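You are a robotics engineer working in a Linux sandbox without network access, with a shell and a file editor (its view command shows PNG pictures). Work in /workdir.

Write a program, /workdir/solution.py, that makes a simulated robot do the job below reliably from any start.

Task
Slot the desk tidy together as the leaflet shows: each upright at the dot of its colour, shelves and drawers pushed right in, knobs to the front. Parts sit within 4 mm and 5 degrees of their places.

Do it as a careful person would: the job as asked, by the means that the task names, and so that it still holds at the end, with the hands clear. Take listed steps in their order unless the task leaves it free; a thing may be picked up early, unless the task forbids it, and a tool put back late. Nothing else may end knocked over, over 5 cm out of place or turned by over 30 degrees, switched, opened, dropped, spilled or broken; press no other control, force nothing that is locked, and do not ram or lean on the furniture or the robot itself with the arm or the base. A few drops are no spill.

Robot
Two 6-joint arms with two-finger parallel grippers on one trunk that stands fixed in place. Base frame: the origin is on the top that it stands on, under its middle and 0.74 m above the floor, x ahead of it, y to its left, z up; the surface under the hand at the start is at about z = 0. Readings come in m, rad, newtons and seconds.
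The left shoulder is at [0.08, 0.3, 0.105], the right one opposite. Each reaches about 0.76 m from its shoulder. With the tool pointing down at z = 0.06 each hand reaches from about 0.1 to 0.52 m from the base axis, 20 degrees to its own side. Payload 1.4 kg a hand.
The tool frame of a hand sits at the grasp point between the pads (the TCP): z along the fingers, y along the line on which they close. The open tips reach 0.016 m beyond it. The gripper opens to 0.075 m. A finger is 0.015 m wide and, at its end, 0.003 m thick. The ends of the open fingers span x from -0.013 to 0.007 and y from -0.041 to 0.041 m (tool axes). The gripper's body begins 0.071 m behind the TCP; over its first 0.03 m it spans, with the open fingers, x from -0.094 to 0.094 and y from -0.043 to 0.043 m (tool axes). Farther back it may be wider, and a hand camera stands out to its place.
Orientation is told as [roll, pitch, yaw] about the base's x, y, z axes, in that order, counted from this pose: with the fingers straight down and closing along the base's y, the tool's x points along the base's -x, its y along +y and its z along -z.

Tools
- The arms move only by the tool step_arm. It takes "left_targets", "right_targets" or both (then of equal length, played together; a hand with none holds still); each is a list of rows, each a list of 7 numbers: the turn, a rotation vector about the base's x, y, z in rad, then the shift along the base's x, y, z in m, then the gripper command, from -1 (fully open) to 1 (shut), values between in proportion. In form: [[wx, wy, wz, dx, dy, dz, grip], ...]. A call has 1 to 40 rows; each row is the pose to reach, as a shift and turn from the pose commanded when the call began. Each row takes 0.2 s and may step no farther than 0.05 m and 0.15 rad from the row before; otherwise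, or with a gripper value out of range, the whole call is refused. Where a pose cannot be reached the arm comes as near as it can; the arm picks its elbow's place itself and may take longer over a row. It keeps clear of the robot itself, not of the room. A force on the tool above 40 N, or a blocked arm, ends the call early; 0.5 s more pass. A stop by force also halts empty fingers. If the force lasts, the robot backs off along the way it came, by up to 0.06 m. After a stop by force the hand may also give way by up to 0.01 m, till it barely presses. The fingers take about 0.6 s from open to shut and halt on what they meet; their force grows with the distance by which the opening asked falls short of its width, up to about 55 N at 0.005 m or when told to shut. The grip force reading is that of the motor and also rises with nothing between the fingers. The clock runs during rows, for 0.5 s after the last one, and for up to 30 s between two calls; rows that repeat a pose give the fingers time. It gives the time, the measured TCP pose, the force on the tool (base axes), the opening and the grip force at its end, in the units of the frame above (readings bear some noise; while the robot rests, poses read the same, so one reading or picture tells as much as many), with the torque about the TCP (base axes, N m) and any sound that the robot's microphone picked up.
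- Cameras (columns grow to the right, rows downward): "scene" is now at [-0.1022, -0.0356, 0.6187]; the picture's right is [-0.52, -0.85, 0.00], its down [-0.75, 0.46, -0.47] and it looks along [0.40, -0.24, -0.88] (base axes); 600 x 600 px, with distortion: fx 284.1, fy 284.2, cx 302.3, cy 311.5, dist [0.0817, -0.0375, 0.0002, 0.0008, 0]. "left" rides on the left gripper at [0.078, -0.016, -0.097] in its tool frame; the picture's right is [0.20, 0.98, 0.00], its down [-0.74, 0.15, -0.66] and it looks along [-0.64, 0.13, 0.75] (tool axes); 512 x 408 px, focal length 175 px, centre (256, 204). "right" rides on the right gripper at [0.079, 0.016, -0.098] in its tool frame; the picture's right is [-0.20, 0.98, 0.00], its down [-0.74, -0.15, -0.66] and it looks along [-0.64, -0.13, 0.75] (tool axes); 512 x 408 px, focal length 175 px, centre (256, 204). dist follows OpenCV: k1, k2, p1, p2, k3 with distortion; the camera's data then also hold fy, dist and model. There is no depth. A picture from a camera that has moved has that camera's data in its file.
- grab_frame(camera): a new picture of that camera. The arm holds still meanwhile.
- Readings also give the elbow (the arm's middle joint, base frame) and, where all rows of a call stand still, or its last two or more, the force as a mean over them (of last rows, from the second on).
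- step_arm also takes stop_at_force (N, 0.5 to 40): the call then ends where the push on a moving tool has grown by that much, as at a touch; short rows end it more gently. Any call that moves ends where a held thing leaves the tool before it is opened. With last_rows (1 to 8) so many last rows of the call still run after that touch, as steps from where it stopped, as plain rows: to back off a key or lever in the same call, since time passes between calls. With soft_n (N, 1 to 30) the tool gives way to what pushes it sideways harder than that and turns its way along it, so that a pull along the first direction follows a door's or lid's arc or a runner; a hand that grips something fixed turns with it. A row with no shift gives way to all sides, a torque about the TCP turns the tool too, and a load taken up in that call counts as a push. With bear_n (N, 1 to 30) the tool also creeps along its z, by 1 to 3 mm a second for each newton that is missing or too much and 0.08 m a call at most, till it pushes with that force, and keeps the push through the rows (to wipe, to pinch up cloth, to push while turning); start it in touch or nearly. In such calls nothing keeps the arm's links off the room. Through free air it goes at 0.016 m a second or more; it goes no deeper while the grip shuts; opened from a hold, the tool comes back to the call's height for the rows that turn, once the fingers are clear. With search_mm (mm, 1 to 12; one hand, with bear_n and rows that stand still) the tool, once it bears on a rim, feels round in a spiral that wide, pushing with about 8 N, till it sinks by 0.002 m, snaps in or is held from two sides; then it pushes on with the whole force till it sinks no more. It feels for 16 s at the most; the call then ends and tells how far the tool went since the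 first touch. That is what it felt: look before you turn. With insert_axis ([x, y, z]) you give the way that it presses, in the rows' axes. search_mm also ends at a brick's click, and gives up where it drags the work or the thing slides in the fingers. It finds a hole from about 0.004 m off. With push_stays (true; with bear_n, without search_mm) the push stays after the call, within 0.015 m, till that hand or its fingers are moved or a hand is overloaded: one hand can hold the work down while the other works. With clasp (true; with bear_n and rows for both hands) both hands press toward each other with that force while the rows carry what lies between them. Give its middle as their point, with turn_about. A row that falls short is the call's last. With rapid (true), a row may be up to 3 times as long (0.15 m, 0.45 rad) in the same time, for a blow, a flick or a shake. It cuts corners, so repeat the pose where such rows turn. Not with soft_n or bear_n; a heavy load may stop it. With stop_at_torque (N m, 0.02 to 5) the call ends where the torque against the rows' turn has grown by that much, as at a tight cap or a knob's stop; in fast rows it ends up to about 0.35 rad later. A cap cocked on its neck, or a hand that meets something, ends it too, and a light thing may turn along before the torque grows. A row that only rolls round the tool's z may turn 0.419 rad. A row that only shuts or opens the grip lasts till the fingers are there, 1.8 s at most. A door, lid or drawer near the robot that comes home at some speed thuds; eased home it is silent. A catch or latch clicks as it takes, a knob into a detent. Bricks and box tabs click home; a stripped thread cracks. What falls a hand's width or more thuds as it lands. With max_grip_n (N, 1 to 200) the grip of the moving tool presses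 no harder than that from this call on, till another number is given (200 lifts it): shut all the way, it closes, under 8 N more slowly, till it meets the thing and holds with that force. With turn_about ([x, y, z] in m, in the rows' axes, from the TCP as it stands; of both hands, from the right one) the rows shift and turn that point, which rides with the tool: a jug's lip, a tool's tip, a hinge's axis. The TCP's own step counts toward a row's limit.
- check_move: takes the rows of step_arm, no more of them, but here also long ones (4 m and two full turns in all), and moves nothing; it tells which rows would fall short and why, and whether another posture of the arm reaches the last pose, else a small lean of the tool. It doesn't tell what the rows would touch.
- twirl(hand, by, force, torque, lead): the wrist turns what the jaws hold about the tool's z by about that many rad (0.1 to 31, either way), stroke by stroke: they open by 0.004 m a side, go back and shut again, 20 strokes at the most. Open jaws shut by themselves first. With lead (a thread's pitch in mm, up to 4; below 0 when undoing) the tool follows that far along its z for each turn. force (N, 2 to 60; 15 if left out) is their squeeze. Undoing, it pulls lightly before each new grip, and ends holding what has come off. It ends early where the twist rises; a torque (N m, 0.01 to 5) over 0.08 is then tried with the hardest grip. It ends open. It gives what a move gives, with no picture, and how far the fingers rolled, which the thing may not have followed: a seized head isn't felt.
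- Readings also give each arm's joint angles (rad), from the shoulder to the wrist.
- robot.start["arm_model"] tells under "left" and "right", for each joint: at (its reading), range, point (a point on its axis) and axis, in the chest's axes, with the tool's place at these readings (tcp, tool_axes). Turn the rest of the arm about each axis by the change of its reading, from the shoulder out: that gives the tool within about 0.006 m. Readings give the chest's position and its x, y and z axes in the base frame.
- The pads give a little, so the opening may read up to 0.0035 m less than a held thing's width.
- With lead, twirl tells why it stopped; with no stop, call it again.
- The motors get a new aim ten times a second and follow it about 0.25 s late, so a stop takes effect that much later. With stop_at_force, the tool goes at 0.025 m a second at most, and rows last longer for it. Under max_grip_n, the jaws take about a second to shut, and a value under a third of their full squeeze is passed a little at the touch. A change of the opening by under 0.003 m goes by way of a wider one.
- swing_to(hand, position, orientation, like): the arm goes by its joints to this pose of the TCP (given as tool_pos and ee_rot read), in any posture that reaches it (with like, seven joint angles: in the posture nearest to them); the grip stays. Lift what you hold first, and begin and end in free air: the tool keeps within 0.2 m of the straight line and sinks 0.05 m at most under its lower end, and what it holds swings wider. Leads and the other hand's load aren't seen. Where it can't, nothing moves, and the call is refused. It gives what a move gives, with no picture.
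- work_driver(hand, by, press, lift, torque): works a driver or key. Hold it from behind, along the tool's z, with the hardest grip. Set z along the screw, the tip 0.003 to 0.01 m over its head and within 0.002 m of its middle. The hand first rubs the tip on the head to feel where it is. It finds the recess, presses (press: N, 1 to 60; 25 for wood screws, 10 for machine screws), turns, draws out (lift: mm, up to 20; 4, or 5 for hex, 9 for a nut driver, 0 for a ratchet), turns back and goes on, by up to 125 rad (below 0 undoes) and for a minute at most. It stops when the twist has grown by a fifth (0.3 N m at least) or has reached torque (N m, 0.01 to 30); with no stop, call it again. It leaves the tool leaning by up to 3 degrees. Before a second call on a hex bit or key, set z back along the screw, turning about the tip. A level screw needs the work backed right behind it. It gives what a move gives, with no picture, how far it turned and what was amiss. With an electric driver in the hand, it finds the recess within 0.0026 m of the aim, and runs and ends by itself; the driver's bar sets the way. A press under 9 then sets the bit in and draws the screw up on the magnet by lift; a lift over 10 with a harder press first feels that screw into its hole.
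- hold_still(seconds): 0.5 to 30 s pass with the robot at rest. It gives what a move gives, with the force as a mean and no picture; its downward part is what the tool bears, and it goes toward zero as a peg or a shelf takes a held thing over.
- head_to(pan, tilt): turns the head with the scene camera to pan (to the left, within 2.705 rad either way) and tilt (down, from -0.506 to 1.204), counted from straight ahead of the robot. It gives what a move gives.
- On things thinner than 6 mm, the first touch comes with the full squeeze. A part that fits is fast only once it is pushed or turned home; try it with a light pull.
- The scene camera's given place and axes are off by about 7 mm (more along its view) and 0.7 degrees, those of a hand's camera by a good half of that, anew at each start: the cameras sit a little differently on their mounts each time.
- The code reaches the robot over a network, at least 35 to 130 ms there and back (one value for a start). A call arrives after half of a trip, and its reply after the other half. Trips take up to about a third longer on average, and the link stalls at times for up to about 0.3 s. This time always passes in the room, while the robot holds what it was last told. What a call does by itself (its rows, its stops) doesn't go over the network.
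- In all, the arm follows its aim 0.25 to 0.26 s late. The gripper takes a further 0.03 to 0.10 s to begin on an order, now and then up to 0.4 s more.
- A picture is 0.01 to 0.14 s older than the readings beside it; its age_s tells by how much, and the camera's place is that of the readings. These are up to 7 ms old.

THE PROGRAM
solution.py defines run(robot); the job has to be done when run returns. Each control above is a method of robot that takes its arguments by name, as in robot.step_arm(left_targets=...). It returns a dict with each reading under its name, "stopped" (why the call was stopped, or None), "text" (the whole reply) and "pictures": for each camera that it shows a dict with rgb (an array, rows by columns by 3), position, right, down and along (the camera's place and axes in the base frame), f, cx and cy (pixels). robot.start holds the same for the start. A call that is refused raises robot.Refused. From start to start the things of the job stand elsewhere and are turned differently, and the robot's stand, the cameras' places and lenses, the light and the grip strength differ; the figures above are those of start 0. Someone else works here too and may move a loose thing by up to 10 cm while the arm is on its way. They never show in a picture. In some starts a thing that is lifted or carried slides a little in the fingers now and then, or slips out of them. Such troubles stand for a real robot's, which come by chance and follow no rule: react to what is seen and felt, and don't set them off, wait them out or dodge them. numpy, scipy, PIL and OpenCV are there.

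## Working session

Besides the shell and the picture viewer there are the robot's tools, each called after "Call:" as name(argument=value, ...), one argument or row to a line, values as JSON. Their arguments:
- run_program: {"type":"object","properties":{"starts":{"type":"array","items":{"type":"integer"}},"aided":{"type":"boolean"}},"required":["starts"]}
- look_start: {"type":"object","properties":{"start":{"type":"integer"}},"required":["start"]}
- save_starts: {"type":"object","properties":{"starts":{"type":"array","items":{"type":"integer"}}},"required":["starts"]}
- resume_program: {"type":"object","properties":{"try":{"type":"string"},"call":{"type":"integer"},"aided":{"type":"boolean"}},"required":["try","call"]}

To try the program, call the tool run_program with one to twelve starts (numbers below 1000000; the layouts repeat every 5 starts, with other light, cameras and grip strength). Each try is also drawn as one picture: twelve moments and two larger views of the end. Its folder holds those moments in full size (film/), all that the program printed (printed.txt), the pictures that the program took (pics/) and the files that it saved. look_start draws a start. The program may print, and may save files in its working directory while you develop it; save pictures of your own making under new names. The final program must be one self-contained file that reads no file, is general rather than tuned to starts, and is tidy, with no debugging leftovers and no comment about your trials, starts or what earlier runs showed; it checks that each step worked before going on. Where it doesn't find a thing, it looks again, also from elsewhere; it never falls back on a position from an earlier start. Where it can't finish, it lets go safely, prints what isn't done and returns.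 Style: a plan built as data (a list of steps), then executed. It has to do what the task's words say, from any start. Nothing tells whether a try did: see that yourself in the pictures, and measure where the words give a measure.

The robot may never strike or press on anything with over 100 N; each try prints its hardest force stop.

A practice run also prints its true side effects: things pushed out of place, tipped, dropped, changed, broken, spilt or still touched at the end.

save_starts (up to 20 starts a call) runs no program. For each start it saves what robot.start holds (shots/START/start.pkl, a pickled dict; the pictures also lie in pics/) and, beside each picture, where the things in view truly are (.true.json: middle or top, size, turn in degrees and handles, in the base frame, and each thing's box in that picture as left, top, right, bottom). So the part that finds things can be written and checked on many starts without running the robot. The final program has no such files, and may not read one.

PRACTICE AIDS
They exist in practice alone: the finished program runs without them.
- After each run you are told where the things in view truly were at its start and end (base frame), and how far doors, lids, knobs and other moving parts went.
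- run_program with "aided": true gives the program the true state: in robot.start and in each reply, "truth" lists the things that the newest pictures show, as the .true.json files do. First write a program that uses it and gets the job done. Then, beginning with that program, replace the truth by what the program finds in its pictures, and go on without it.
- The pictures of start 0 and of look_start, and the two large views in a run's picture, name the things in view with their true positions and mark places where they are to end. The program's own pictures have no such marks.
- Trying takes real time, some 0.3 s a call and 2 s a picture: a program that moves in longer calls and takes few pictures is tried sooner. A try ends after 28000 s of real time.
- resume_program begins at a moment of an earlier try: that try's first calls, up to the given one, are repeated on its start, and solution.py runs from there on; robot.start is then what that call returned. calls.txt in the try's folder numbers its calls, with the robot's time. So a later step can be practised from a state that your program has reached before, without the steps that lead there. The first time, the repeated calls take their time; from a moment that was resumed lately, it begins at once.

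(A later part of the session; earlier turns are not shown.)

View /workdir/v/a.png

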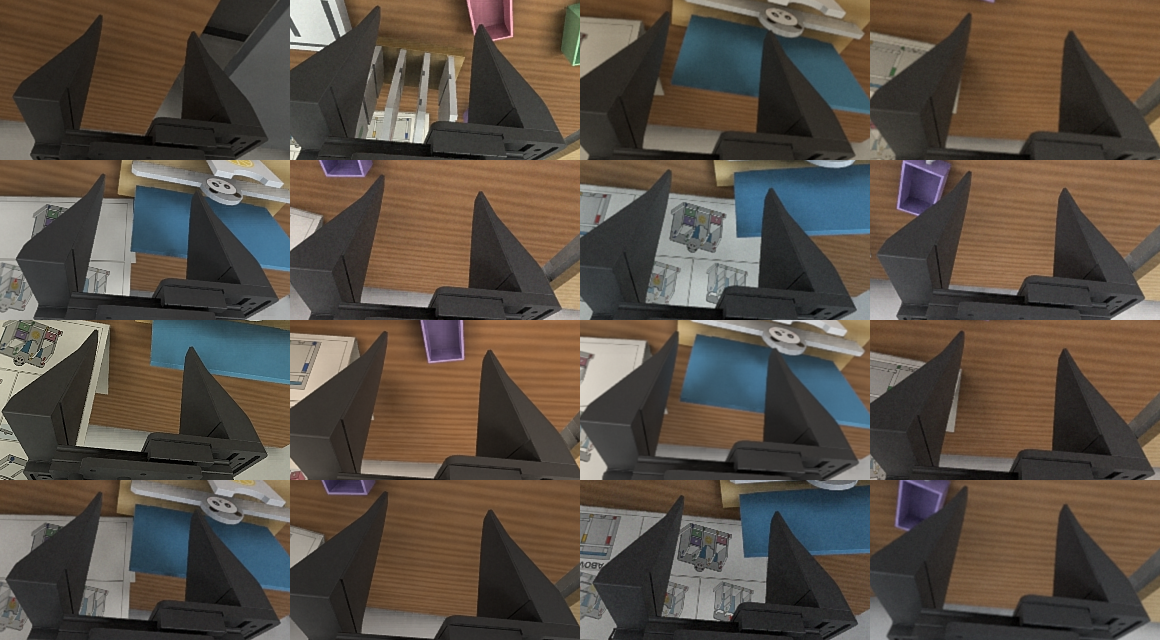

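```bash
cd /workdir; ls; ls src dev runs; cat src/a_geom.py src/b_shape.py src/c_parts.py
```

```text
dev
pics
runs
shots
solution.py
src
start0
v
dev:
d007.pkl
dry.py
kin0.py
lib.py
mont.py
t1.py
t2.py
t3.py
t4.py
x1.py
x2.py
x3.py
x4.py
xbase.py
zoom.py

runs:
003_start2
004_start4
005_start4
006_start4
007_start3
008_start3
009_start3
010_start3

src:
a_geom.py
b_shape.py
c_parts.py
d_vision.py
import cv2
import numpy as np
from scipy.spatial.transform import Rotation

MM = 0.001
DEG = np.pi / 180
HANDS = ("left", "right")


# ---------------------------------------------------------------- poses

def turn(vector):
    """Rotation matrix of a rotation vector."""
    return cv2.Rodrigues(np.array(vector, float))[0]


def turn_vector(matrix):
    """Rotation vector of a rotation matrix."""
    return Rotation.from_matrix(matrix[:3, :3]).as_rotvec()


def frame(rotation=None, origin=(0, 0, 0)):
    pose = np.eye(4)
    if rotation is not None:
        pose[:3, :3] = rotation
    pose[:3, 3] = origin
    return pose


def shift(x=0.0, y=0.0, z=0.0):
    return frame(None, (x, y, z))


def spin(x=0.0, y=0.0, z=0.0):
    return frame(turn((x, y, z)))


def inverse(pose):
    return frame(pose[:3, :3].T, -pose[:3, :3].T @ pose[:3, 3])


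def apply(pose, points):
    return np.asarray(points) @ pose[:3, :3].T + pose[:3, 3]


def twist_pose(twist):
    """Pose of six numbers: shift, then rotation vector."""
    return frame(turn(twist[3:]), twist[:3])


def pose_twist(pose):
    return np.r_[pose[:3, 3], turn_vector(pose)]


def on_table(x, y, yaw):
    return frame(turn((0, 0, yaw)), (x, y, 0))


def heading(pose):
    return np.arctan2(pose[1, 0], pose[0, 0])


def between(first, last, share):
    """The pose a share of the way along the straight line from first to last."""
    rotation = turn(share * turn_vector(last[:3, :3] @ first[:3, :3].T)) @ first[:3, :3]
    return frame(rotation, first[:3, 3] + share * (last[:3, 3] - first[:3, 3]))


def norm(vectors):
    return np.linalg.norm(vectors, axis=-1)


def cross(a, b):
    return np.stack([a[..., 1] * b[..., 2] - a[..., 2] * b[..., 1],
                     a[..., 2] * b[..., 0] - a[..., 0] * b[..., 2],
                     a[..., 0] * b[..., 1] - a[..., 1] * b[..., 0]], axis=-1)


# ---------------------------------------------------------------- solid models

PAINTS = {
    "white": (200, 200, 200), "dark": (45, 45, 45), "black": (35, 35, 35), "table": (135, 90, 55),
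    "pine": (175, 145, 85), "board": (60, 125, 170), "red": (195, 60, 65), "yellow": (205, 170, 45),
    "green": (70, 155, 90), "blue": (70, 110, 215), "pink": (190, 100, 125), "mint": (105, 160, 110),
    "purple": (125, 100, 175)}
PAINT_INDEX = {name: index for index, name in enumerate(PAINTS)}
PAINT_RGB = np.array(list(PAINTS.values()), float)


class Prism:
    """An outline (mm) drawn out along one axis; the outline's coordinates are the other two axes."""

    def __init__(self, outline, axis, low, high, paint="white"):
        outline = np.array(outline, float) * MM
        following = np.roll(outline, -1, axis=0)
        if np.sum(outline[:, 0] * following[:, 1] - outline[:, 1] * following[:, 0]) < 0:
            outline = outline[::-1]
        self.corner = outline
        self.side = np.roll(outline, -1, axis=0) - outline
        self.outward = self.side[:, ::-1] * (1, -1) / norm(self.side)[:, None]
        self.axis, self.plane = axis, [k for k in range(3) if k != axis]
        self.low, self.high = sorted((low * MM, high * MM))
        self.paint = PAINT_INDEX[paint]
        self.bounds = np.array([self.lift(outline.min(0), self.low), self.lift(outline.max(0), self.high)])

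    def lift(self, flat, level):
        points = np.zeros(np.shape(flat)[:-1] + (3,))
        points[..., self.plane] = flat
        points[..., self.axis] = level
        return points

    def encloses(self, flat):
        above = flat[:, 1:] - self.corner[:, 1]
        spans = (above < 0) != (above < self.side[:, 1])
        edge = self.corner[:, 0] + above * self.side[:, 0] / (self.side[:, 1] + 1e-12)
        return np.sum(spans & (flat[:, :1] < edge), axis=1) % 2 == 1

    def contains(self, points):
        level = points[:, self.axis]
        return (level > self.low) & (level < self.high) & self.encloses(points[:, self.plane])

    def cast(self, eye, rays):
        """Ray parameter of the first hit (inf for none) and the normal there."""
        reach, normal = np.full(len(rays), np.inf), np.zeros((len(rays), 3))
        slabs = (self.bounds[:, None] - eye) / (rays + 1e-12)
        near = np.flatnonzero(np.maximum(slabs.min(0).max(1), 0) <= slabs.max(0).min(1))
        if len(near) == 0:
            return reach, normal
        flat, rise, start = rays[near][:, self.plane], rays[near, self.axis] + 1e-12, eye[self.plane]
        facing = flat @ self.outward.T
        t = np.sum((self.corner - start) * self.outward, axis=1) / np.minimum(facing, -1e-12)
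        along = (t * (flat @ self.side.T) + np.sum((start - self.corner) * self.side, axis=1))
        level = eye[self.axis] + t * rise[:, None]
        t[(facing >= 0) | (t < 0) | (along < 0) | (along > np.sum(self.side ** 2, axis=1))
          | (level < self.low) | (level > self.high)] = np.inf
        wall = t.min(1)
        cap = (np.where(rise > 0, self.low, self.high) - eye[self.axis]) / rise
        cap[(cap < 0) | ~self.encloses(start + cap[:, None] * flat)] = np.inf
        reach[near] = np.minimum(wall, cap)
        normal[near] = np.where((cap < wall)[:, None], self.lift(0 * flat, -np.sign(rise)),
                                self.lift(self.outward[t.argmin(1)], 0))
        return reach, normal

    def edges(self):
        for level in (self.low, self.high):
            yield from zip(self.lift(self.corner, level), self.lift(self.corner + self.side, level))
        sharp = self.corner[np.sum(self.outward * np.roll(self.outward, 1, axis=0), axis=1) < 0.8]
        yield from zip(self.lift(sharp, self.low), self.lift(sharp, self.high))


def rectangle(u0, u1, v0, v1):
    return [(u0, v0), (u1, v0), (u1, v1), (u0, v1)]


def circle(u, v, radius, sides=12):
    angle = (np.arange(sides) + 0.5) * 2 * np.pi / sides
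    radius = radius * 2 / (1 + np.cos(np.pi / sides))
    return np.c_[u + radius * np.cos(angle), v + radius * np.sin(angle)]


def mirrored(half):
    """A whole outline from its right half."""
    return list(half) + [(-u, v) for u, v in reversed(half) if u]


def block(x0, x1, y0, y1, z0, z1, paint="white"):
    return Prism(rectangle(x0, x1, y0, y1), 2, z0, z1, paint)


class Shape:
    """Prisms and thin painted marks on them, with points strung along all their real edges."""

    SPACING = 2.5 * MM

    def __init__(self, solids, marks=()):
        self.solids, self.prisms = list(solids), list(solids) + list(marks)
        points, tangents = self.string(edge for solid in self.solids for edge in solid.edges())
        real = self.is_crease(points, tangents)
        points, tangents = points[real], tangents[real]
        for mark in marks:
            level = (mark.low + mark.high) / 2
            rim = self.string(zip(mark.lift(mark.corner, level), mark.lift(mark.corner + mark.side, level)))
            points, tangents = np.r_[points, rim[0]], np.r_[tangents, rim[1]]
        unique = np.sort(np.unique(np.round(points / (0.6 * MM)), axis=0, return_index=True)[1])
        self.points, self.tangents = points[unique], tangents[unique]
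        corners = np.concatenate([solid.bounds for solid in self.solids])
        self.bounds = np.array([corners.min(0), corners.max(0)])
        self.middle = self.bounds.mean(0)

    def string(self, edges):
        points, tangents = [], []
        for first, last in edges:
            length = norm(last - first)
            count = max(1, round(length / self.SPACING))
            points.append(first + np.outer((np.arange(count) + 0.5) / count, last - first))
            tangents.append(np.tile((last - first) / length, (count, 1)))
        return np.concatenate(points), np.concatenate(tangents)

    def contains(self, points):
        return np.any([solid.contains(points) for solid in self.solids], axis=0)

    def is_crease(self, points, tangents):
        first = cross(tangents, np.array([0.36, 0.48, 0.8]))
        first /= norm(first)[:, None]
        second = cross(tangents, first)
        filled = sum(self.contains(points + 0.1 * MM * (np.cos(angle) * first + np.sin(angle) * second))
                     .astype(int) for angle in (np.arange(12) + 0.3) * np.pi / 6)
        return (filled > 0) & (filled < 12) & (filled != 6)


def cast(bodies, eye, rays):
    """First hits of rays on (shape, pose) pairs: ray parameter, normal, paint and the body's index."""
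    reach, normal = np.full(len(rays), np.inf), np.zeros((len(rays), 3))
    paint, owner = np.full(len(rays), -1), np.full(len(rays), -1)
    for index, (shape, pose) in enumerate(bodies):
        local_eye, local = apply(inverse(pose), eye), rays @ pose[:3, :3]
        slabs = (shape.bounds[:, None] + [[[-MM]], [[MM]]] - local_eye) / (local + 1e-12)
        near = np.flatnonzero(np.maximum(slabs.min(0).max(1), 0) <= slabs.max(0).min(1))
        for prism in shape.prisms if len(near) else ():
            t, n = prism.cast(local_eye, local[near])
            closer = t < reach[near]
            hit = near[closer]
            reach[hit], normal[hit] = t[closer], n[closer] @ pose[:3, :3].T
            paint[hit], owner[hit] = prism.paint, index
    return reach, normal, paint, owner


# ---------------------------------------------------------------- the kit, in mm
# Each part's own frame is turned as it stands in the tidy: x to the right, y to the back, z up.

SLOT_X = {"red": -96.5, "yellow": -36.5, "green": 36.5, "blue": 96.5}
FILM = 0.03


def base_shape():
    edges = [-111] + [x + side for x in SLOT_X.values() for side in (-4.75, 4.75)] + [111]
    solids = [block(-111, 111, -58, 58, 0, 5), block(-111, 111, -58, -36.2, 5, 20),
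              block(-111, 111, 30.2, 42.1, 5, 20), block(-111, 111, 48.6, 58, 5, 20),
              block(-111, -80.2, 42.1, 48.6, 5, 20), block(80.2, 111, 42.1, 48.6, 5, 20)]
    solids += [block(left, right, -36.2, 30.2, 5, 20) for left, right in zip(edges[::2], edges[1::2])]
    marks = [Prism(circle(x, -52.6, 4.3), 2, 20 - FILM, 20 + FILM, colour) for colour, x in SLOT_X.items()]
    return Shape(solids, marks)
```

```bash
cd /workdir; cat src/d_vision.py; cat dev/lib.py dev/kin0.py dev/xbase.py dev/dry.py dev/mont.py dev/zoom.py
```

```text
# ---------------------------------------------------------------- pictures

class View:
    """A picture with its lens, and the camera's pose as read and as believed."""

    def __init__(self, picture):
        self.rgb = cv2.GaussianBlur(picture["rgb"].astype(np.float32), (0, 0), 0.5)
        self.focal = np.array([picture["f"], picture.get("fy", picture["f"])])
        self.centre = np.array([picture["cx"], picture["cy"]]) - 0.5
        self.dist = np.array(picture.get("dist", np.zeros(5)), float)
        axes = Rotation.from_matrix(np.c_[picture["right"], picture["down"], picture["along"]])
        self.read = frame(axes.as_matrix(), picture["position"])
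        self.pose = self.read.copy()
        self.size = np.array(self.rgb.shape[1::-1])
        self.blind = np.zeros(self.rgb.shape[:2], bool)

    def pixels(self, points):
        """Where points given in the camera's frame fall in the picture."""
        flat = points[..., :2] / np.maximum(points[..., 2:], 1e-3)
        if self.dist.any():
            k1, k2, p1, p2, _ = self.dist
            x, y = flat[..., 0], flat[..., 1]
            r2 = np.minimum(x * x + y * y, 2.0)
            scale = 1 + k1 * r2 + k2 * r2 * r2
            flat = np.stack([x * scale + 2 * p1 * x * y + p2 * (r2 + 2 * x * x),
                             y * scale + 2 * p2 * x * y + p1 * (r2 + 2 * y * y)], axis=-1)
        return flat * self.focal + self.centre

    def rays(self, pixels):
        """Directions in the camera's frame, with a depth of one."""
        flat = (np.asarray(pixels, float) - self.centre) / self.focal
        if self.dist.any():
            flat = cv2.undistortPoints(flat.reshape(-1, 1, 2), np.eye(3), self.dist).reshape(flat.shape)
        return np.concatenate([flat, np.ones(flat.shape[:-1] + (1,))], axis=-1)

    def shows(self, pixels, border=2):
        inside = np.all((pixels > border) & (pixels < self.size - 1 - border), axis=-1)
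        column, row = np.moveaxis(np.clip(np.round(pixels), 0, self.size - 1).astype(int), -1, 0)
        return inside & ~self.blind[row, column]

    def colours(self, pixels):
        grid = pixels.reshape(len(pixels), -1, 2).astype(np.float32)
        found = cv2.remap(self.rgb, grid, None, cv2.INTER_CUBIC, borderMode=cv2.BORDER_REPLICATE)
        return found.reshape(pixels.shape[:-1] + (3,))


def freedom(pivot, shifts_mm, turns_deg):
    """Twists (columns) for shifts along and turns about the axes of a pivot pose, each one spread large."""
    axes, origin = pivot[:3, :3].T, pivot[:3, 3]
    twists = np.r_[np.c_[axes, 0 * axes] * MM, np.c_[cross(origin, axes), axes] * DEG]
    spreads = np.r_[np.broadcast_to(shifts_mm, 3), np.broadcast_to(turns_deg, 3)].astype(float)
    return (twists * spreads[:, None])[spreads > 0].T


def screw(twist):
    """The motion that a twist leads to."""
    move, rotation = twist[:3], twist[3:]
    bent = cross(rotation, move)
    return frame(turn(rotation), move + bent / 2 + cross(rotation, bent) / 6)


class Outline:
    """The visible edge points of some bodies in a view, and the picture's edges found across each."""

    def __init__(self, view, bodies, others, reach):
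        eye = inverse(view.pose)
        bodies = [(shape, eye @ pose) for shape, pose in bodies]
        scene = bodies + [(shape, eye @ pose) for shape, pose in others]
        points = np.concatenate([apply(pose, shape.points) for shape, pose in bodies])
        tangents = np.concatenate([shape.tangents @ pose[:3, :3].T for shape, pose in bodies])
        pixels = view.pixels(points)
        along = view.pixels(points + tangents * Shape.SPACING) - pixels
        length = norm(along) + 1e-9
        thinned = np.diff(np.floor(np.cumsum(np.minimum(length / 2.5, 1))), prepend=0) > 0
        keep = np.flatnonzero(thinned & (points[:, 2] > 0.03) & view.shows(pixels))
        keep = keep[(1 - cast(scene, np.zeros(3), points[keep])[0]) * norm(points[keep]) < 0.4 * MM]
        self.view, self.count = view, len(keep)
        self.points, self.pixels = points[keep], pixels[keep]
        along = along[keep] / length[keep, None]
        self.normals = along[:, ::-1] * (1, -1)
        if self.count:
            self.find_edges(along, self.expected_contrast(scene, eye), reach)

    def expected_contrast(self, scene, eye):
        up, height = eye[:3, 2], self.view.pose[2, 3]
        rays = self.view.rays(np.r_[self.pixels + 0.6 * self.normals, self.pixels - 0.6 * self.normals])
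        _, normal, paint, _ = cast(scene, np.zeros(3), rays)
        colour = PAINT_RGB[paint] * (0.65 + 0.35 * normal @ up)[:, None]
        ground = apply(self.view.pose, rays * (height / np.maximum(-rays @ up, 1e-6))[:, None])
        on_top = (paint < 0) & (np.abs(ground[:, 0] - 0.3) < 0.4) & (np.abs(ground[:, 1]) < 0.8)
        colour[paint < 0] = np.nan
        colour[on_top] = PAINTS["table"]
        return np.nan_to_num(colour[:self.count] - colour[self.count:])

    def find_edges(self, along, contrast, reach):
        steps = np.arange(-reach - 1, reach + 1.01, 0.5)
        lines = self.pixels[:, None] + steps[None, :, None] * self.normals[:, None]
        colour = sum(self.view.colours(lines + k * along[:, None]) for k in (-1, 0, 1)) / 3
        slope = (colour[:, 2:] - colour[:, :-2]) * self.view.shows(lines[:, 1:-1], 0)[..., None]
        size = norm(contrast)
        known = size > 35
        signed = np.einsum("nsc,nc->ns", slope, contrast / (size[:, None] + 1e-9))
        response = np.where(known[:, None], np.maximum(signed, 0), norm(slope))
        before, at, after = response[:, :-2], response[:, 1:-1], response[:, 2:]
        strength = np.where((at >= before) & (at > after) & (at > 4), at * at / (at * at + 150), 0)
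        place = steps[2:-2] + 0.25 * (after - before) / np.maximum(2 * at - before - after, 1e-6)
        best = np.argsort(-strength, axis=1)[:, :2 + reach // 2]
        self.weight = np.where(known, 1.0, 0.5)
        self.strength = np.take_along_axis(strength, best, 1)
        self.offset = np.where(self.strength > 0, np.take_along_axis(place, best, 1), 1e3)

    def travel(self, motion):
        """How far each point goes across its edge, in pixels, if the bodies move so in the camera's frame."""
        return np.sum((self.view.pixels(apply(motion, self.points)) - self.pixels) * self.normals, axis=1)

    def slopes(self, twists):
        return np.stack([self.travel(screw(twist * 0.01)) * 100 for twist in twists.T], axis=1)

    def support(self, travel, width):
        """Each point's best edge: how well it fits, and how far off it lies."""
        miss = self.offset - travel[:, None]
        match = self.strength * np.exp(-0.5 * (miss / width) ** 2)
        best = match.argmax(1)
        rows = np.arange(self.count)
        return match[rows, best], miss[rows, best]

    def search(self, twists, reach, start):
        """The amounts of the twists that lay the most points on edges."""
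        slopes = self.slopes(twists).astype(np.float32)
        grid = np.arange(-reach - 1, reach + 1.01, 0.5)
        random = np.random.default_rng(0)
        rows = (np.arange(self.count) * len(grid)).astype(np.int32)
        seeds, spread = -start[None], 1.0
        for width, draws in ((2.0, 2500), (1.6, 800), (1.2, 600), (0.9, 500), (0.8, 400)):
            match = self.strength[:, None] * np.exp(-0.5 * ((self.offset[:, None] - grid[:, None]) / width) ** 2)
            table = (match.max(2) * self.weight[:, None]).ravel()
            tries = seeds[random.integers(len(seeds), size=draws)]
            tries = np.r_[seeds, 0 * seeds[:1], tries + spread * random.normal(size=tries.shape)]
            cells = np.clip(2 * (tries.astype(np.float32) @ slopes.T + reach + 1) + 0.5, 0, len(grid) - 1)
            score = table[cells.astype(np.int32) + rows].sum(1) / self.weight.sum()
            score -= 0.004 * np.sum((tries + start) ** 2, axis=1)
            seeds, spread = tries[np.argsort(-score)[:12]], spread * 0.42
        return seeds[0]


class Fit:
    """Lays the edges of rigidly joined bodies on those of a picture.

    twists (base frame) tell how the bodies may lie off their given poses. motion is the correction,
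    quality the share of the visible outline that was found, and count the number of points on it.
    """

    def __init__(self, view, bodies, twists, others=(), reach=10):
        eye = inverse(view.pose)
        rotation = eye[:3, :3]
        turns = rotation @ twists[3:]
        local = np.r_[rotation @ twists[:3] + cross(eye[:3, 3], turns.T).T, turns]
        self.amounts = np.zeros(twists.shape[1])
        self.motion, self.quality, self.count = np.eye(4), 0.0, 0
        self.doubt = twists @ twists.T
        for span in ([reach] if reach > 3 else []) + [3, 2]:
            outline = Outline(view, [(shape, self.motion @ pose) for shape, pose in bodies], others, span)
            if outline.count < 12:
                self.quality = 0.0
                return
            step = outline.search(local, span, self.amounts) if span > 3 else 0 * self.amounts
            slopes = outline.slopes(local)
            for width in (1.0, 0.8, 0.6, 0.5) if span > 2 else (0.5, 0.45, 0.4):
                match, miss = outline.support(outline.travel(screw(local @ step)), width)
                weighted = slopes.T * match * outline.weight / 0.6 ** 2
                firmness = weighted @ slopes + np.eye(len(step))
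                step = step + np.linalg.solve(firmness, weighted @ np.clip(miss, -3, 3) - self.amounts - step)
            self.amounts = self.amounts + step
            self.motion = screw(twists @ step) @ self.motion
        match, self.miss = outline.support(outline.travel(screw(local @ step)), 0.8)
        self.outline, self.match, self.count = outline, match, outline.count
        self.quality = np.average(match, weights=outline.weight)
        self.doubt = twists @ np.linalg.solve(firmness, twists.T)


import glob,pickle,sys,time
for f in sorted(glob.glob('/workdir/src/[a-y]_*.py')): exec(compile(open(f).read(),f,'exec'))
np.set_printoptions(precision=3,suppress=True,linewidth=170)
def load(run): return pickle.load(open(glob.glob(f'/workdir/runs/{run}*/log.pkl')[0],'rb'))
def draw(view,bodies,others=(),s=3,box=None,rot=True,pad=15,gain=1.0):
    o=Outline(view,bodies,others,2)
    im=np.clip(view.rgb[...,::-1]*gain,0,255).astype(np.uint8)
    if box is None:
        box=[0,0,*view.size] if not o.count else [*np.maximum(o.pixels.min(0)-pad,0).astype(int),*np.minimum(o.pixels.max(0)+pad,view.size).astype(int)]
    c=cv2.resize(im[box[1]:box[3],box[0]:box[2]],None,fx=s,fy=s,interpolation=cv2.INTER_CUBIC)
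    if o.count:
        m,_=o.support(np.zeros(o.count),0.8)
        for p,k in zip(o.pixels,m):
            q=((p-box[:2]+0.5)*s-0.5)*8
            cv2.circle(c,(int(q[0]),int(q[1])),8,(0,255,0) if k>0.4 else (0,0,255),-1,cv2.LINE_AA,3)
    return c[::-1,::-1].copy() if rot else c
def show(ims,cols=2,out='/workdir/v/a.png',maxw=1600):
    h=max(i.shape[0] for i in ims); w=max(i.shape[1] for i in ims)
    ims=[cv2.copyMakeBorder(i,0,h-i.shape[0],0,w-i.shape[1],0) for i in ims]
    while len(ims)%cols: ims.append(np.zeros_like(ims[0]))
    im=np.vstack([np.hstack(ims[i:i+cols]) for i in range(0,len(ims),cols)])
    k=min(1,maxw/im.shape[1],maxw/im.shape[0])
    if k<1: im=cv2.resize(im,None,fx=k,fy=k,interpolation=cv2.INTER_AREA)
    cv2.imwrite(out,im)
def tw(T): t=pose_twist(T); return np.round(np.r_[t[:3]/MM,t[3:]/DEG],2)
import numpy as np
from scipy.spatial.transform import Rotation as Rot
R0 = np.diag([-1.0, 1.0, -1.0])
def rv(v): return Rot.from_rotvec(np.asarray(v, float)).as_matrix()
def rvec(R): return Rot.from_matrix(R).as_rotvec()
def rpy2R(r): return Rot.from_euler('xyz', r).as_matrix() @ R0
def R2rpy(R): return Rot.from_matrix(R @ R0.T).as_euler('xyz')
def T_(R, p):
    T = np.eye(4); T[:3, :3] = R; T[:3, 3] = p; return T
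def inv(T): return T_(T[:3, :3].T, -T[:3, :3].T @ T[:3, 3])
J = [0, 1, 3, 4, 5, 6]
class Chain:
    def __init__(s, m, chest):
        s.at = np.array(m['at'])[J]; s.rng = np.array(m['range'])[J]
        s.pt = np.array(m['point'])[J] + chest
        s.ax = np.array(m['axis'])[J]; s.ax /= np.linalg.norm(s.ax, axis=1)[:, None]
        s.T0 = T_(Rot.from_matrix(np.array(m['tool_axes']).T).as_matrix(), np.array(m['tcp']) + chest)
    def fk(s, q, full=False):
        T = np.eye(4); P = []; A = []
        for i in range(6):
            P.append(T[:3, :3] @ s.pt[i] + T[:3, 3]); A.append(T[:3, :3] @ s.ax[i])
            R = rv(s.ax[i] * (q[i] - s.at[i]))
            T = T @ T_(R, s.pt[i] - R @ s.pt[i])
        T = T @ s.T0
        return (T, np.array(P), np.array(A)) if full else T
    def ik(s, T, q, it=60):
        q = np.array(q, float)
        for _ in range(it):
            C, P, A = s.fk(q, True)
            e = np.r_[T[:3, 3] - C[:3, 3], 0.2 * rvec(T[:3, :3] @ C[:3, :3].T)]
            if np.linalg.norm(e) < 1e-5: break
            Jm = np.vstack([np.cross(A, C[:3, 3] - P).T, 0.2 * A.T])
            dq = np.linalg.solve(Jm.T @ Jm + 1e-5 * np.eye(6), Jm.T @ e)
            q = np.clip(q + dq * min(1, 0.4 / (np.abs(dq).max() + 1e-9)), s.rng[:, 0], s.rng[:, 1])
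        return q, np.linalg.norm(e)
import pickle, cv2
CAM = {'left': T_(np.array([[0.2033,-0.7384,-0.643],[0.9791,0.1536,0.1333],[0.0004,-0.6566,0.7543]]), [0.078,-0.0165,-0.0977]),
       'right': T_(np.array([[-0.2029,-0.7384,-0.643],[0.9792,-0.1534,-0.1333],[0.0,-0.6566,0.7543]]), [0.078,0.0165,-0.0975])}
for _h in CAM: CAM[_h][:3,:3] = Rot.from_matrix(CAM[_h][:3,:3]).as_matrix()
class X:
    def __init__(s, robot):
        s.r = robot; s.last = robot.start; s.log = []
        s.cmd = {h: s.meas(h) for h in ('left', 'right')}
        s.grip = {h: -1.0 for h in ('left', 'right')}
        s.ch = {h: Chain(robot.start['arm_model'][h], np.array(robot.start['chest position'])) for h in s.cmd}
        s.q = {h: np.array(s.last[h + '_joint angles'])[J] for h in s.cmd}
        for h in s.q:
            s.q[h] = s.ch[h].ik(s.cmd[h], s.q[h])[0]
            s.ch[h].rng += [0.03, -0.03]
    def meas(s, h): return T_(rpy2R(s.last[h + '_ee_rot']), s.last[h + '_tool_pos'])
    def go(s, h, T, grip=None, step=0.03, hold=1, joint=True, **kw):
        C = s.cmd[h]; ch = s.ch[h]
        if grip is not None: s.grip[h] = grip
        q, e = ch.ik(T, s.q[h])
        if e > 1e-3:
            print('UNREACHABLE', h, np.round(T[:3, 3], 3), np.round(q, 2), e); return None
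        for n in range(1, 39):
            if joint: Ts = [ch.fk(s.q[h] + (q - s.q[h]) * k / n) for k in range(n + 1)]
            else: Ts = [T_(rv(rvec(T[:3, :3] @ C[:3, :3].T) * k / n) @ C[:3, :3], C[:3, 3] + (T[:3, 3] - C[:3, 3]) * k / n) for k in range(n + 1)]
            if all(np.linalg.norm(a[:3, 3] - b[:3, 3]) < step and np.linalg.norm(rvec(a[:3, :3] @ b[:3, :3].T)) < 0.13 for a, b in zip(Ts, Ts[1:])): break
        rows = [[*rvec(A[:3, :3] @ C[:3, :3].T), *(A[:3, 3] - C[:3, 3]), s.grip[h]] for A in Ts[1:]]
        rows += [rows[-1]] * hold
        s.cmd[h] = T.copy(); s.q[h] = q
        if 'dry' in s.r.start:
            print(h, 'ok', np.round(T[:3, 3], 3), np.round(q, 2), n, 'minz', round(min(A[2, 3] for A in Ts), 3)); return
        s.last = s.r.step_arm(**{h + '_targets': [[float(v) for v in r] for r in rows]}, **kw)
        M = s.meas(h)
        print(h, 'go', np.round(T[:3, 3], 3), 'err mm', np.round(1000 * (M[:3, 3] - T[:3, 3]), 1), 'deg', np.round(np.degrees(rvec(M[:3, :3] @ T[:3, :3].T)), 2), 'F', s.last[h + '_contact_force'], 'op', s.last[h + '_opening'], s.last['stopped'], 't', s.last['t'])
        s.keep(s.last, 'go')
        if 'out of reach' in s.last['text']:
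            print(s.last['text']); s.save(); raise SystemExit
        return s.last
    def keep(s, r, tag):
        s.log.append((tag, {h: s.cmd[h].copy() for h in s.cmd}, r))
    def pic(s, c, tag=''):
        if ('dry' in s.r.start): return
        r = s.r.grab_frame(camera=c); s.keep(r, 'pic ' + c + ' ' + tag); return r
    def save(s):
        if not ('dry' in s.r.start): pickle.dump([('start', None, s.r.start)] + s.log, open('log.pkl', 'wb'))
def pose(x, y, z, roll=0, pitch=0, yaw=0): return T_(rpy2R(np.radians([roll, pitch, yaw])), [x, y, z])
def play(x, h, qs, **kw):
    C = x.cmd[h]; Ts = [x.ch[h].fk(q) for q in qs]
    rows = [[float(v) for v in [*rvec(A[:3, :3] @ C[:3, :3].T), *(A[:3, 3] - C[:3, 3]), x.grip[h]]] for A in Ts]
    x.last = x.r.step_arm(**{h + '_targets': rows}, **kw); x.cmd[h] = Ts[-1]; x.q[h] = np.array(qs[-1]); x.keep(x.last, 'play')
def qnow(x, h): return np.array(x.last[h + '_joint angles'])[J]
import sys,pickle
class R:
    dry=True
    def __init__(s,n): s.start=pickle.load(open(f'/workdir/shots/{n}/start.pkl','rb')); s.start['dry']=1
    def __getattr__(s,k):
        return lambda **kw: s.start
g={}
exec(open('/workdir/solution.py').read(),g)
g['run'](R(sys.argv[1]))
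import sys,cv2,numpy as np
def mont(files,out,cols=3,scale=1.0,rot=True,crop=None):
    ims=[]
    for f in files:
        im=cv2.imread(f) if isinstance(f,str) else f
        if crop: im=im[crop[1]:crop[3],crop[0]:crop[2]]
        if rot: im=im[::-1,::-1]
        im=cv2.resize(im,None,fx=scale,fy=scale,interpolation=cv2.INTER_CUBIC)
        if isinstance(f,str): cv2.putText(im,f.split('/')[-1][:-4],(4,14),0,0.45,(0,255,255),1)
        ims.append(im)
    h=max(i.shape[0] for i in ims); w=max(i.shape[1] for i in ims)
    ims=[cv2.copyMakeBorder(i,0,h-i.shape[0],0,w-i.shape[1],0) for i in ims]
    while len(ims)%cols: ims.append(np.zeros_like(ims[0]))
    cv2.imwrite(out,np.vstack([np.hstack(ims[i:i+cols]) for i in range(0,len(ims),cols)]))
if __name__=='__main__':
    import glob
    run=glob.glob('/workdir/runs/'+sys.argv[1]+'*')[0]; cols=int(sys.argv[2]); sc=float(sys.argv[3])
    fs=[glob.glob(f'{run}/pics/{n}*.png')[0] for n in sys.argv[4:]]
    mont(fs,'/workdir/v/a.png',cols,sc)
import cv2,numpy as np
def zoom(im,box,s,grid=10,rot=False,gain=1.0):
    """crop with pixel-coordinate ticks (pixel centres are integers)"""
    if isinstance(im,str): im=cv2.imread(im)
    x0,y0,x1,y1=box
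    c=cv2.resize(im[y0:y1,x0:x1],None,fx=s,fy=s,interpolation=cv2.INTER_CUBIC)
    c=np.clip(c*gain,0,255).astype(np.uint8)
    for x in range((x0+grid-1)//grid*grid,x1,grid):
        X=int((x-x0+.5)*s); cv2.line(c,(X,0),(X,6),(0,0,255),1)
        if x%(2*grid)==0: cv2.putText(c,str(x),(X-10,17),0,0.35,(0,0,255),1)
    for y in range((y0+grid-1)//grid*grid,y1,grid):
        Y=int((y-y0+.5)*s); cv2.line(c,(0,Y),(6,Y),(0,0,255),1)
        if y%(2*grid)==0: cv2.putText(c,str(y),(8,Y+4),0,0.35,(0,0,255),1)
    return c
def quad(im,P,it=3,w=4):
    """refine a quadrilateral on the strongest edges"""
    g=cv2.GaussianBlur(im.astype(np.float32),(0,0),0.7); P=np.array(P,float)
    for _ in range(it):
        Ls=[]
        for a,b in zip(P,np.roll(P,-1,0)):
            t=np.linspace(.08,.92,40)[:,None]; p=a+(b-a)*t; d=(b-a)/np.linalg.norm(b-a); n=np.array([-d[1],d[0]])
            o=np.arange(-w,w+.01,.125); S=(p[:,None]+o[None,:,None]*n).astype(np.float32)
            v=cv2.remap(g,S[...,0],S[...,1],cv2.INTER_CUBIC); e=np.linalg.norm(v[:,8:]-v[:,:-8],axis=2)
            q=p+o[4:-4][e.argmax(1)][:,None]*n
            vx,vy,x,y=cv2.fitLine(q.astype(np.float32),cv2.DIST_WELSCH,0.5,.01,.01).ravel()
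            Ls.append(np.cross([x,y,1],[x+vx,y+vy,1]))
        P=np.array([np.cross(Ls[i-1],Ls[i]) for i in range(len(P))]); P=P[:,:2]/P[:,2:]
    return P
def ticks(c,x0,y0,s,step=10,flipy=True):
    h,w=c.shape[:2]
    for k in range(-300,300,1):
        X=int(round((k-x0)*s)); Y=int(round((y0-k)*s))
        L=10 if k%step==0 else 6 if k%5==0 else 3
        if 0<=X<w:
            cv2.line(c,(X,0),(X,L),(0,0,255),1)
            if k%step==0: cv2.putText(c,str(k),(X-10,22),0,0.35,(0,0,255),1)
        if 0<=Y<h:
            cv2.line(c,(0,Y),(L,Y),(0,0,255),1)
            if k%step==0: cv2.putText(c,str(k),(12,Y+4),0,0.35,(0,0,255),1)
    return c
```

View /workdir/start0/pics/000_scene.png

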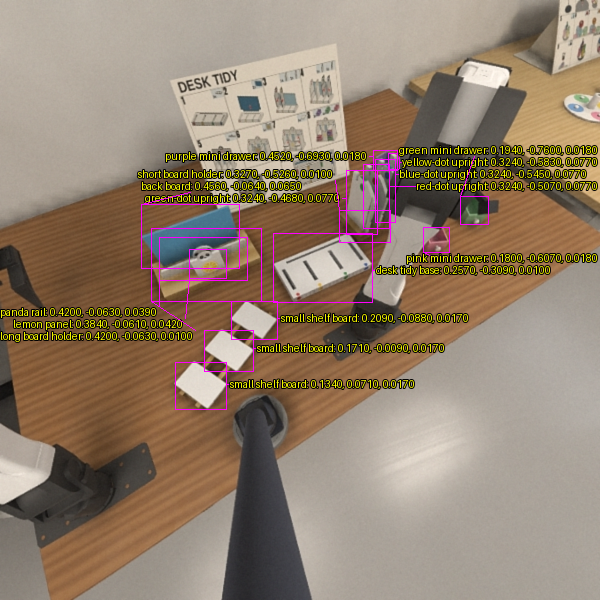

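```bash
cd /workdir; cat start0/pics/000_scene.json; ls shots/4/pics; cat shots/4/pics/000_scene.true.json | head -150; ls runs/006_start4/pics | head -80
```

```text
{"position": [-0.1022, -0.0356, 0.6187], "right": [-0.5237, -0.8519, 0.0], "down": [-0.7537, 0.4634, -0.466], "along": [0.397, -0.2441, -0.8848], "f": 284.1, "cx": 302.3, "cy": 311.5, "fy": 284.2, "dist": [0.0817, -0.0375, 0.0002, 0.0008, 0], "model": "radial", "age_s": 0.039}000_left.json
000_left.png
000_left.true.json
000_right.json
000_right.png
000_right.true.json
000_scene.json
000_scene.png
000_scene.true.json
{"time_s": 0.0, "things": [{"name": "desk tidy base", "centre": [0.259, 0.105, 0.01], "size": [0.222, 0.116, 0.02], "yaw": -112.0, "tilt": 0, "foot_top_z": [0.0, 0.02], "box": [223, 312, 325, 388]}, {"name": "red-dot upright", "centre": [0.136, -0.113, 0.077], "size": [0.009, 0.09, 0.143], "yaw": -68.0, "tilt": 0, "foot_top_z": [0.006, 0.148], "box": [359, 355, 390, 424]}, {"name": "yellow-dot upright", "centre": [0.164, -0.184, 0.077], "size": [0.009, 0.09, 0.143], "yaw": -68.0, "tilt": 0, "foot_top_z": [0.006, 0.148], "box": [395, 344, 429, 413]}, {"name": "green-dot upright", "centre": [0.122, -0.078, 0.077], "size": [0.009, 0.09, 0.143], "yaw": -68.0, "tilt": 0, "foot_top_z": [0.006, 0.148], "box": [340, 361, 370, 430]}, {"name": "blue-dot upright", "centre": [0.15, -0.148, 0.077], "size": [0.009, 0.09, 0.143], "yaw": -68.0, "tilt": 0, "foot_top_z": [0.006, 0.148], "box": [377, 350, 410, 418]}, {"name": "back board", "centre": [0.42, 0.413, 0.065], "size": [0.202, 0.006, 0.118], "yaw": -75.0, "tilt": 0, "foot_top_z": [0.006, 0.124], "box": [147, 254, 209, 292]}, {"name": "panda rail", "centre": [0.386, 0.404, 0.039], "size": [0.222, 0.006, 0.067], "yaw": -75.0, "tilt": 0, "foot_top_z": [0.005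, 0.072], "box": [147, 284, 213, 302]}, {"name": "lemon panel", "centre": [0.351, 0.395, 0.042], "size": [0.07, 0.006, 0.074], "yaw": -75.0, "tilt": 0, "foot_top_z": [0.005, 0.079], "box": [147, 291, 184, 311]}, {"name": "small shelf board", "centre": [0.209, 0.471, 0.017], "size": [0.057, 0.09, 0.006], "yaw": -101.0, "tilt": 0, "foot_top_z": [0.014, 0.02], "box": [93, 348, 118, 375]}, {"name": "small shelf board", "centre": [0.192, 0.385, 0.017], "size": [0.057, 0.09, 0.006], "yaw": -101.0, "tilt": 0, "foot_top_z": [0.014, 0.02], "box": [157, 345, 172, 364]}, {"name": "small shelf board", "centre": [0.175, 0.298, 0.017], "size": [0.057, 0.09, 0.006], "yaw": -101.0, "tilt": 0, "foot_top_z": [0.014, 0.02], "box": [170, 352, 205, 395]}, {"name": "pink mini drawer", "centre": [0.237, -0.275, 0.018], "size": [0.049, 0.1, 0.035], "yaw": -94.0, "tilt": 0, "foot_top_z": [0.0, 0.035], "box": [420, 340, 453, 386]}, {"name": "green mini drawer", "centre": [0.254, -0.379, 0.018], "size": [0.049, 0.1, 0.035], "yaw": -55.0, "tilt": 0, "foot_top_z": [0.0, 0.035], "box": [454, 337, 495, 381]}, {"name": "purple mini drawer", "centre": [0.48, -0.176, 0.018], "size": [0.049, 0.1, 0.035], "yaw": -73.0, "tilt": 0, "foot_top_z": [0.0, 0.035], "box": [367, 266, 398, 299]}, {"name": "long board holder", "centre": [0.386, 0.404, 0.01], "size": [0.25, 0.11, 0.02], "yaw": -75.0, "tilt": 0, "foot_top_z": [0.0, 0.02], "box": [147, 277, 220, 321]}, {"name": "desk tidy leaflet", "centre": [0.61, 0.181, 0.133], "size": [0.42, 0.193, 0.265], "yaw": -86.0, "tilt": 0, "foot_top_z": [0.0, 0.265], "box": [188, 156, 338, 273]}]}000_left.json
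000_left.png
000_right.json
000_right.png
000_scene.json
000_scene.png
003_left.json
003_left.png
006_left.json
006_left.png
008_left.json
008_left.png
010_left.json
010_left.png
012_left.json
012_left.png
015_left.json
015_left.png
017_left.json
017_left.png
019_left.json
019_left.png
021_left.json
021_left.png
024_left.json
024_left.png
026_left.json
026_left.png
029_left.json
029_left.png
031_left.json
031_left.png
033_left.json
033_left.png
036_left.json
036_left.png
040_left.json
040_left.png
042_left.json
042_left.png
044_left.json
044_left.png
048_left.json
048_left.png
051_left.json
051_left.png
053_left.json
053_left.png
057_right.json
057_right.png
059_right.json
059_right.png
061_right.json
061_right.png
064_right.json
064_right.png
066_right.json
066_right.png
067_scene.json
067_scene.png
```

```bash
cd /workdir; python3 dev/mont.py 006 3 1.0 010 012 017 040 042 044 048 051 053 059 061 064
```

```text
(no output)
```

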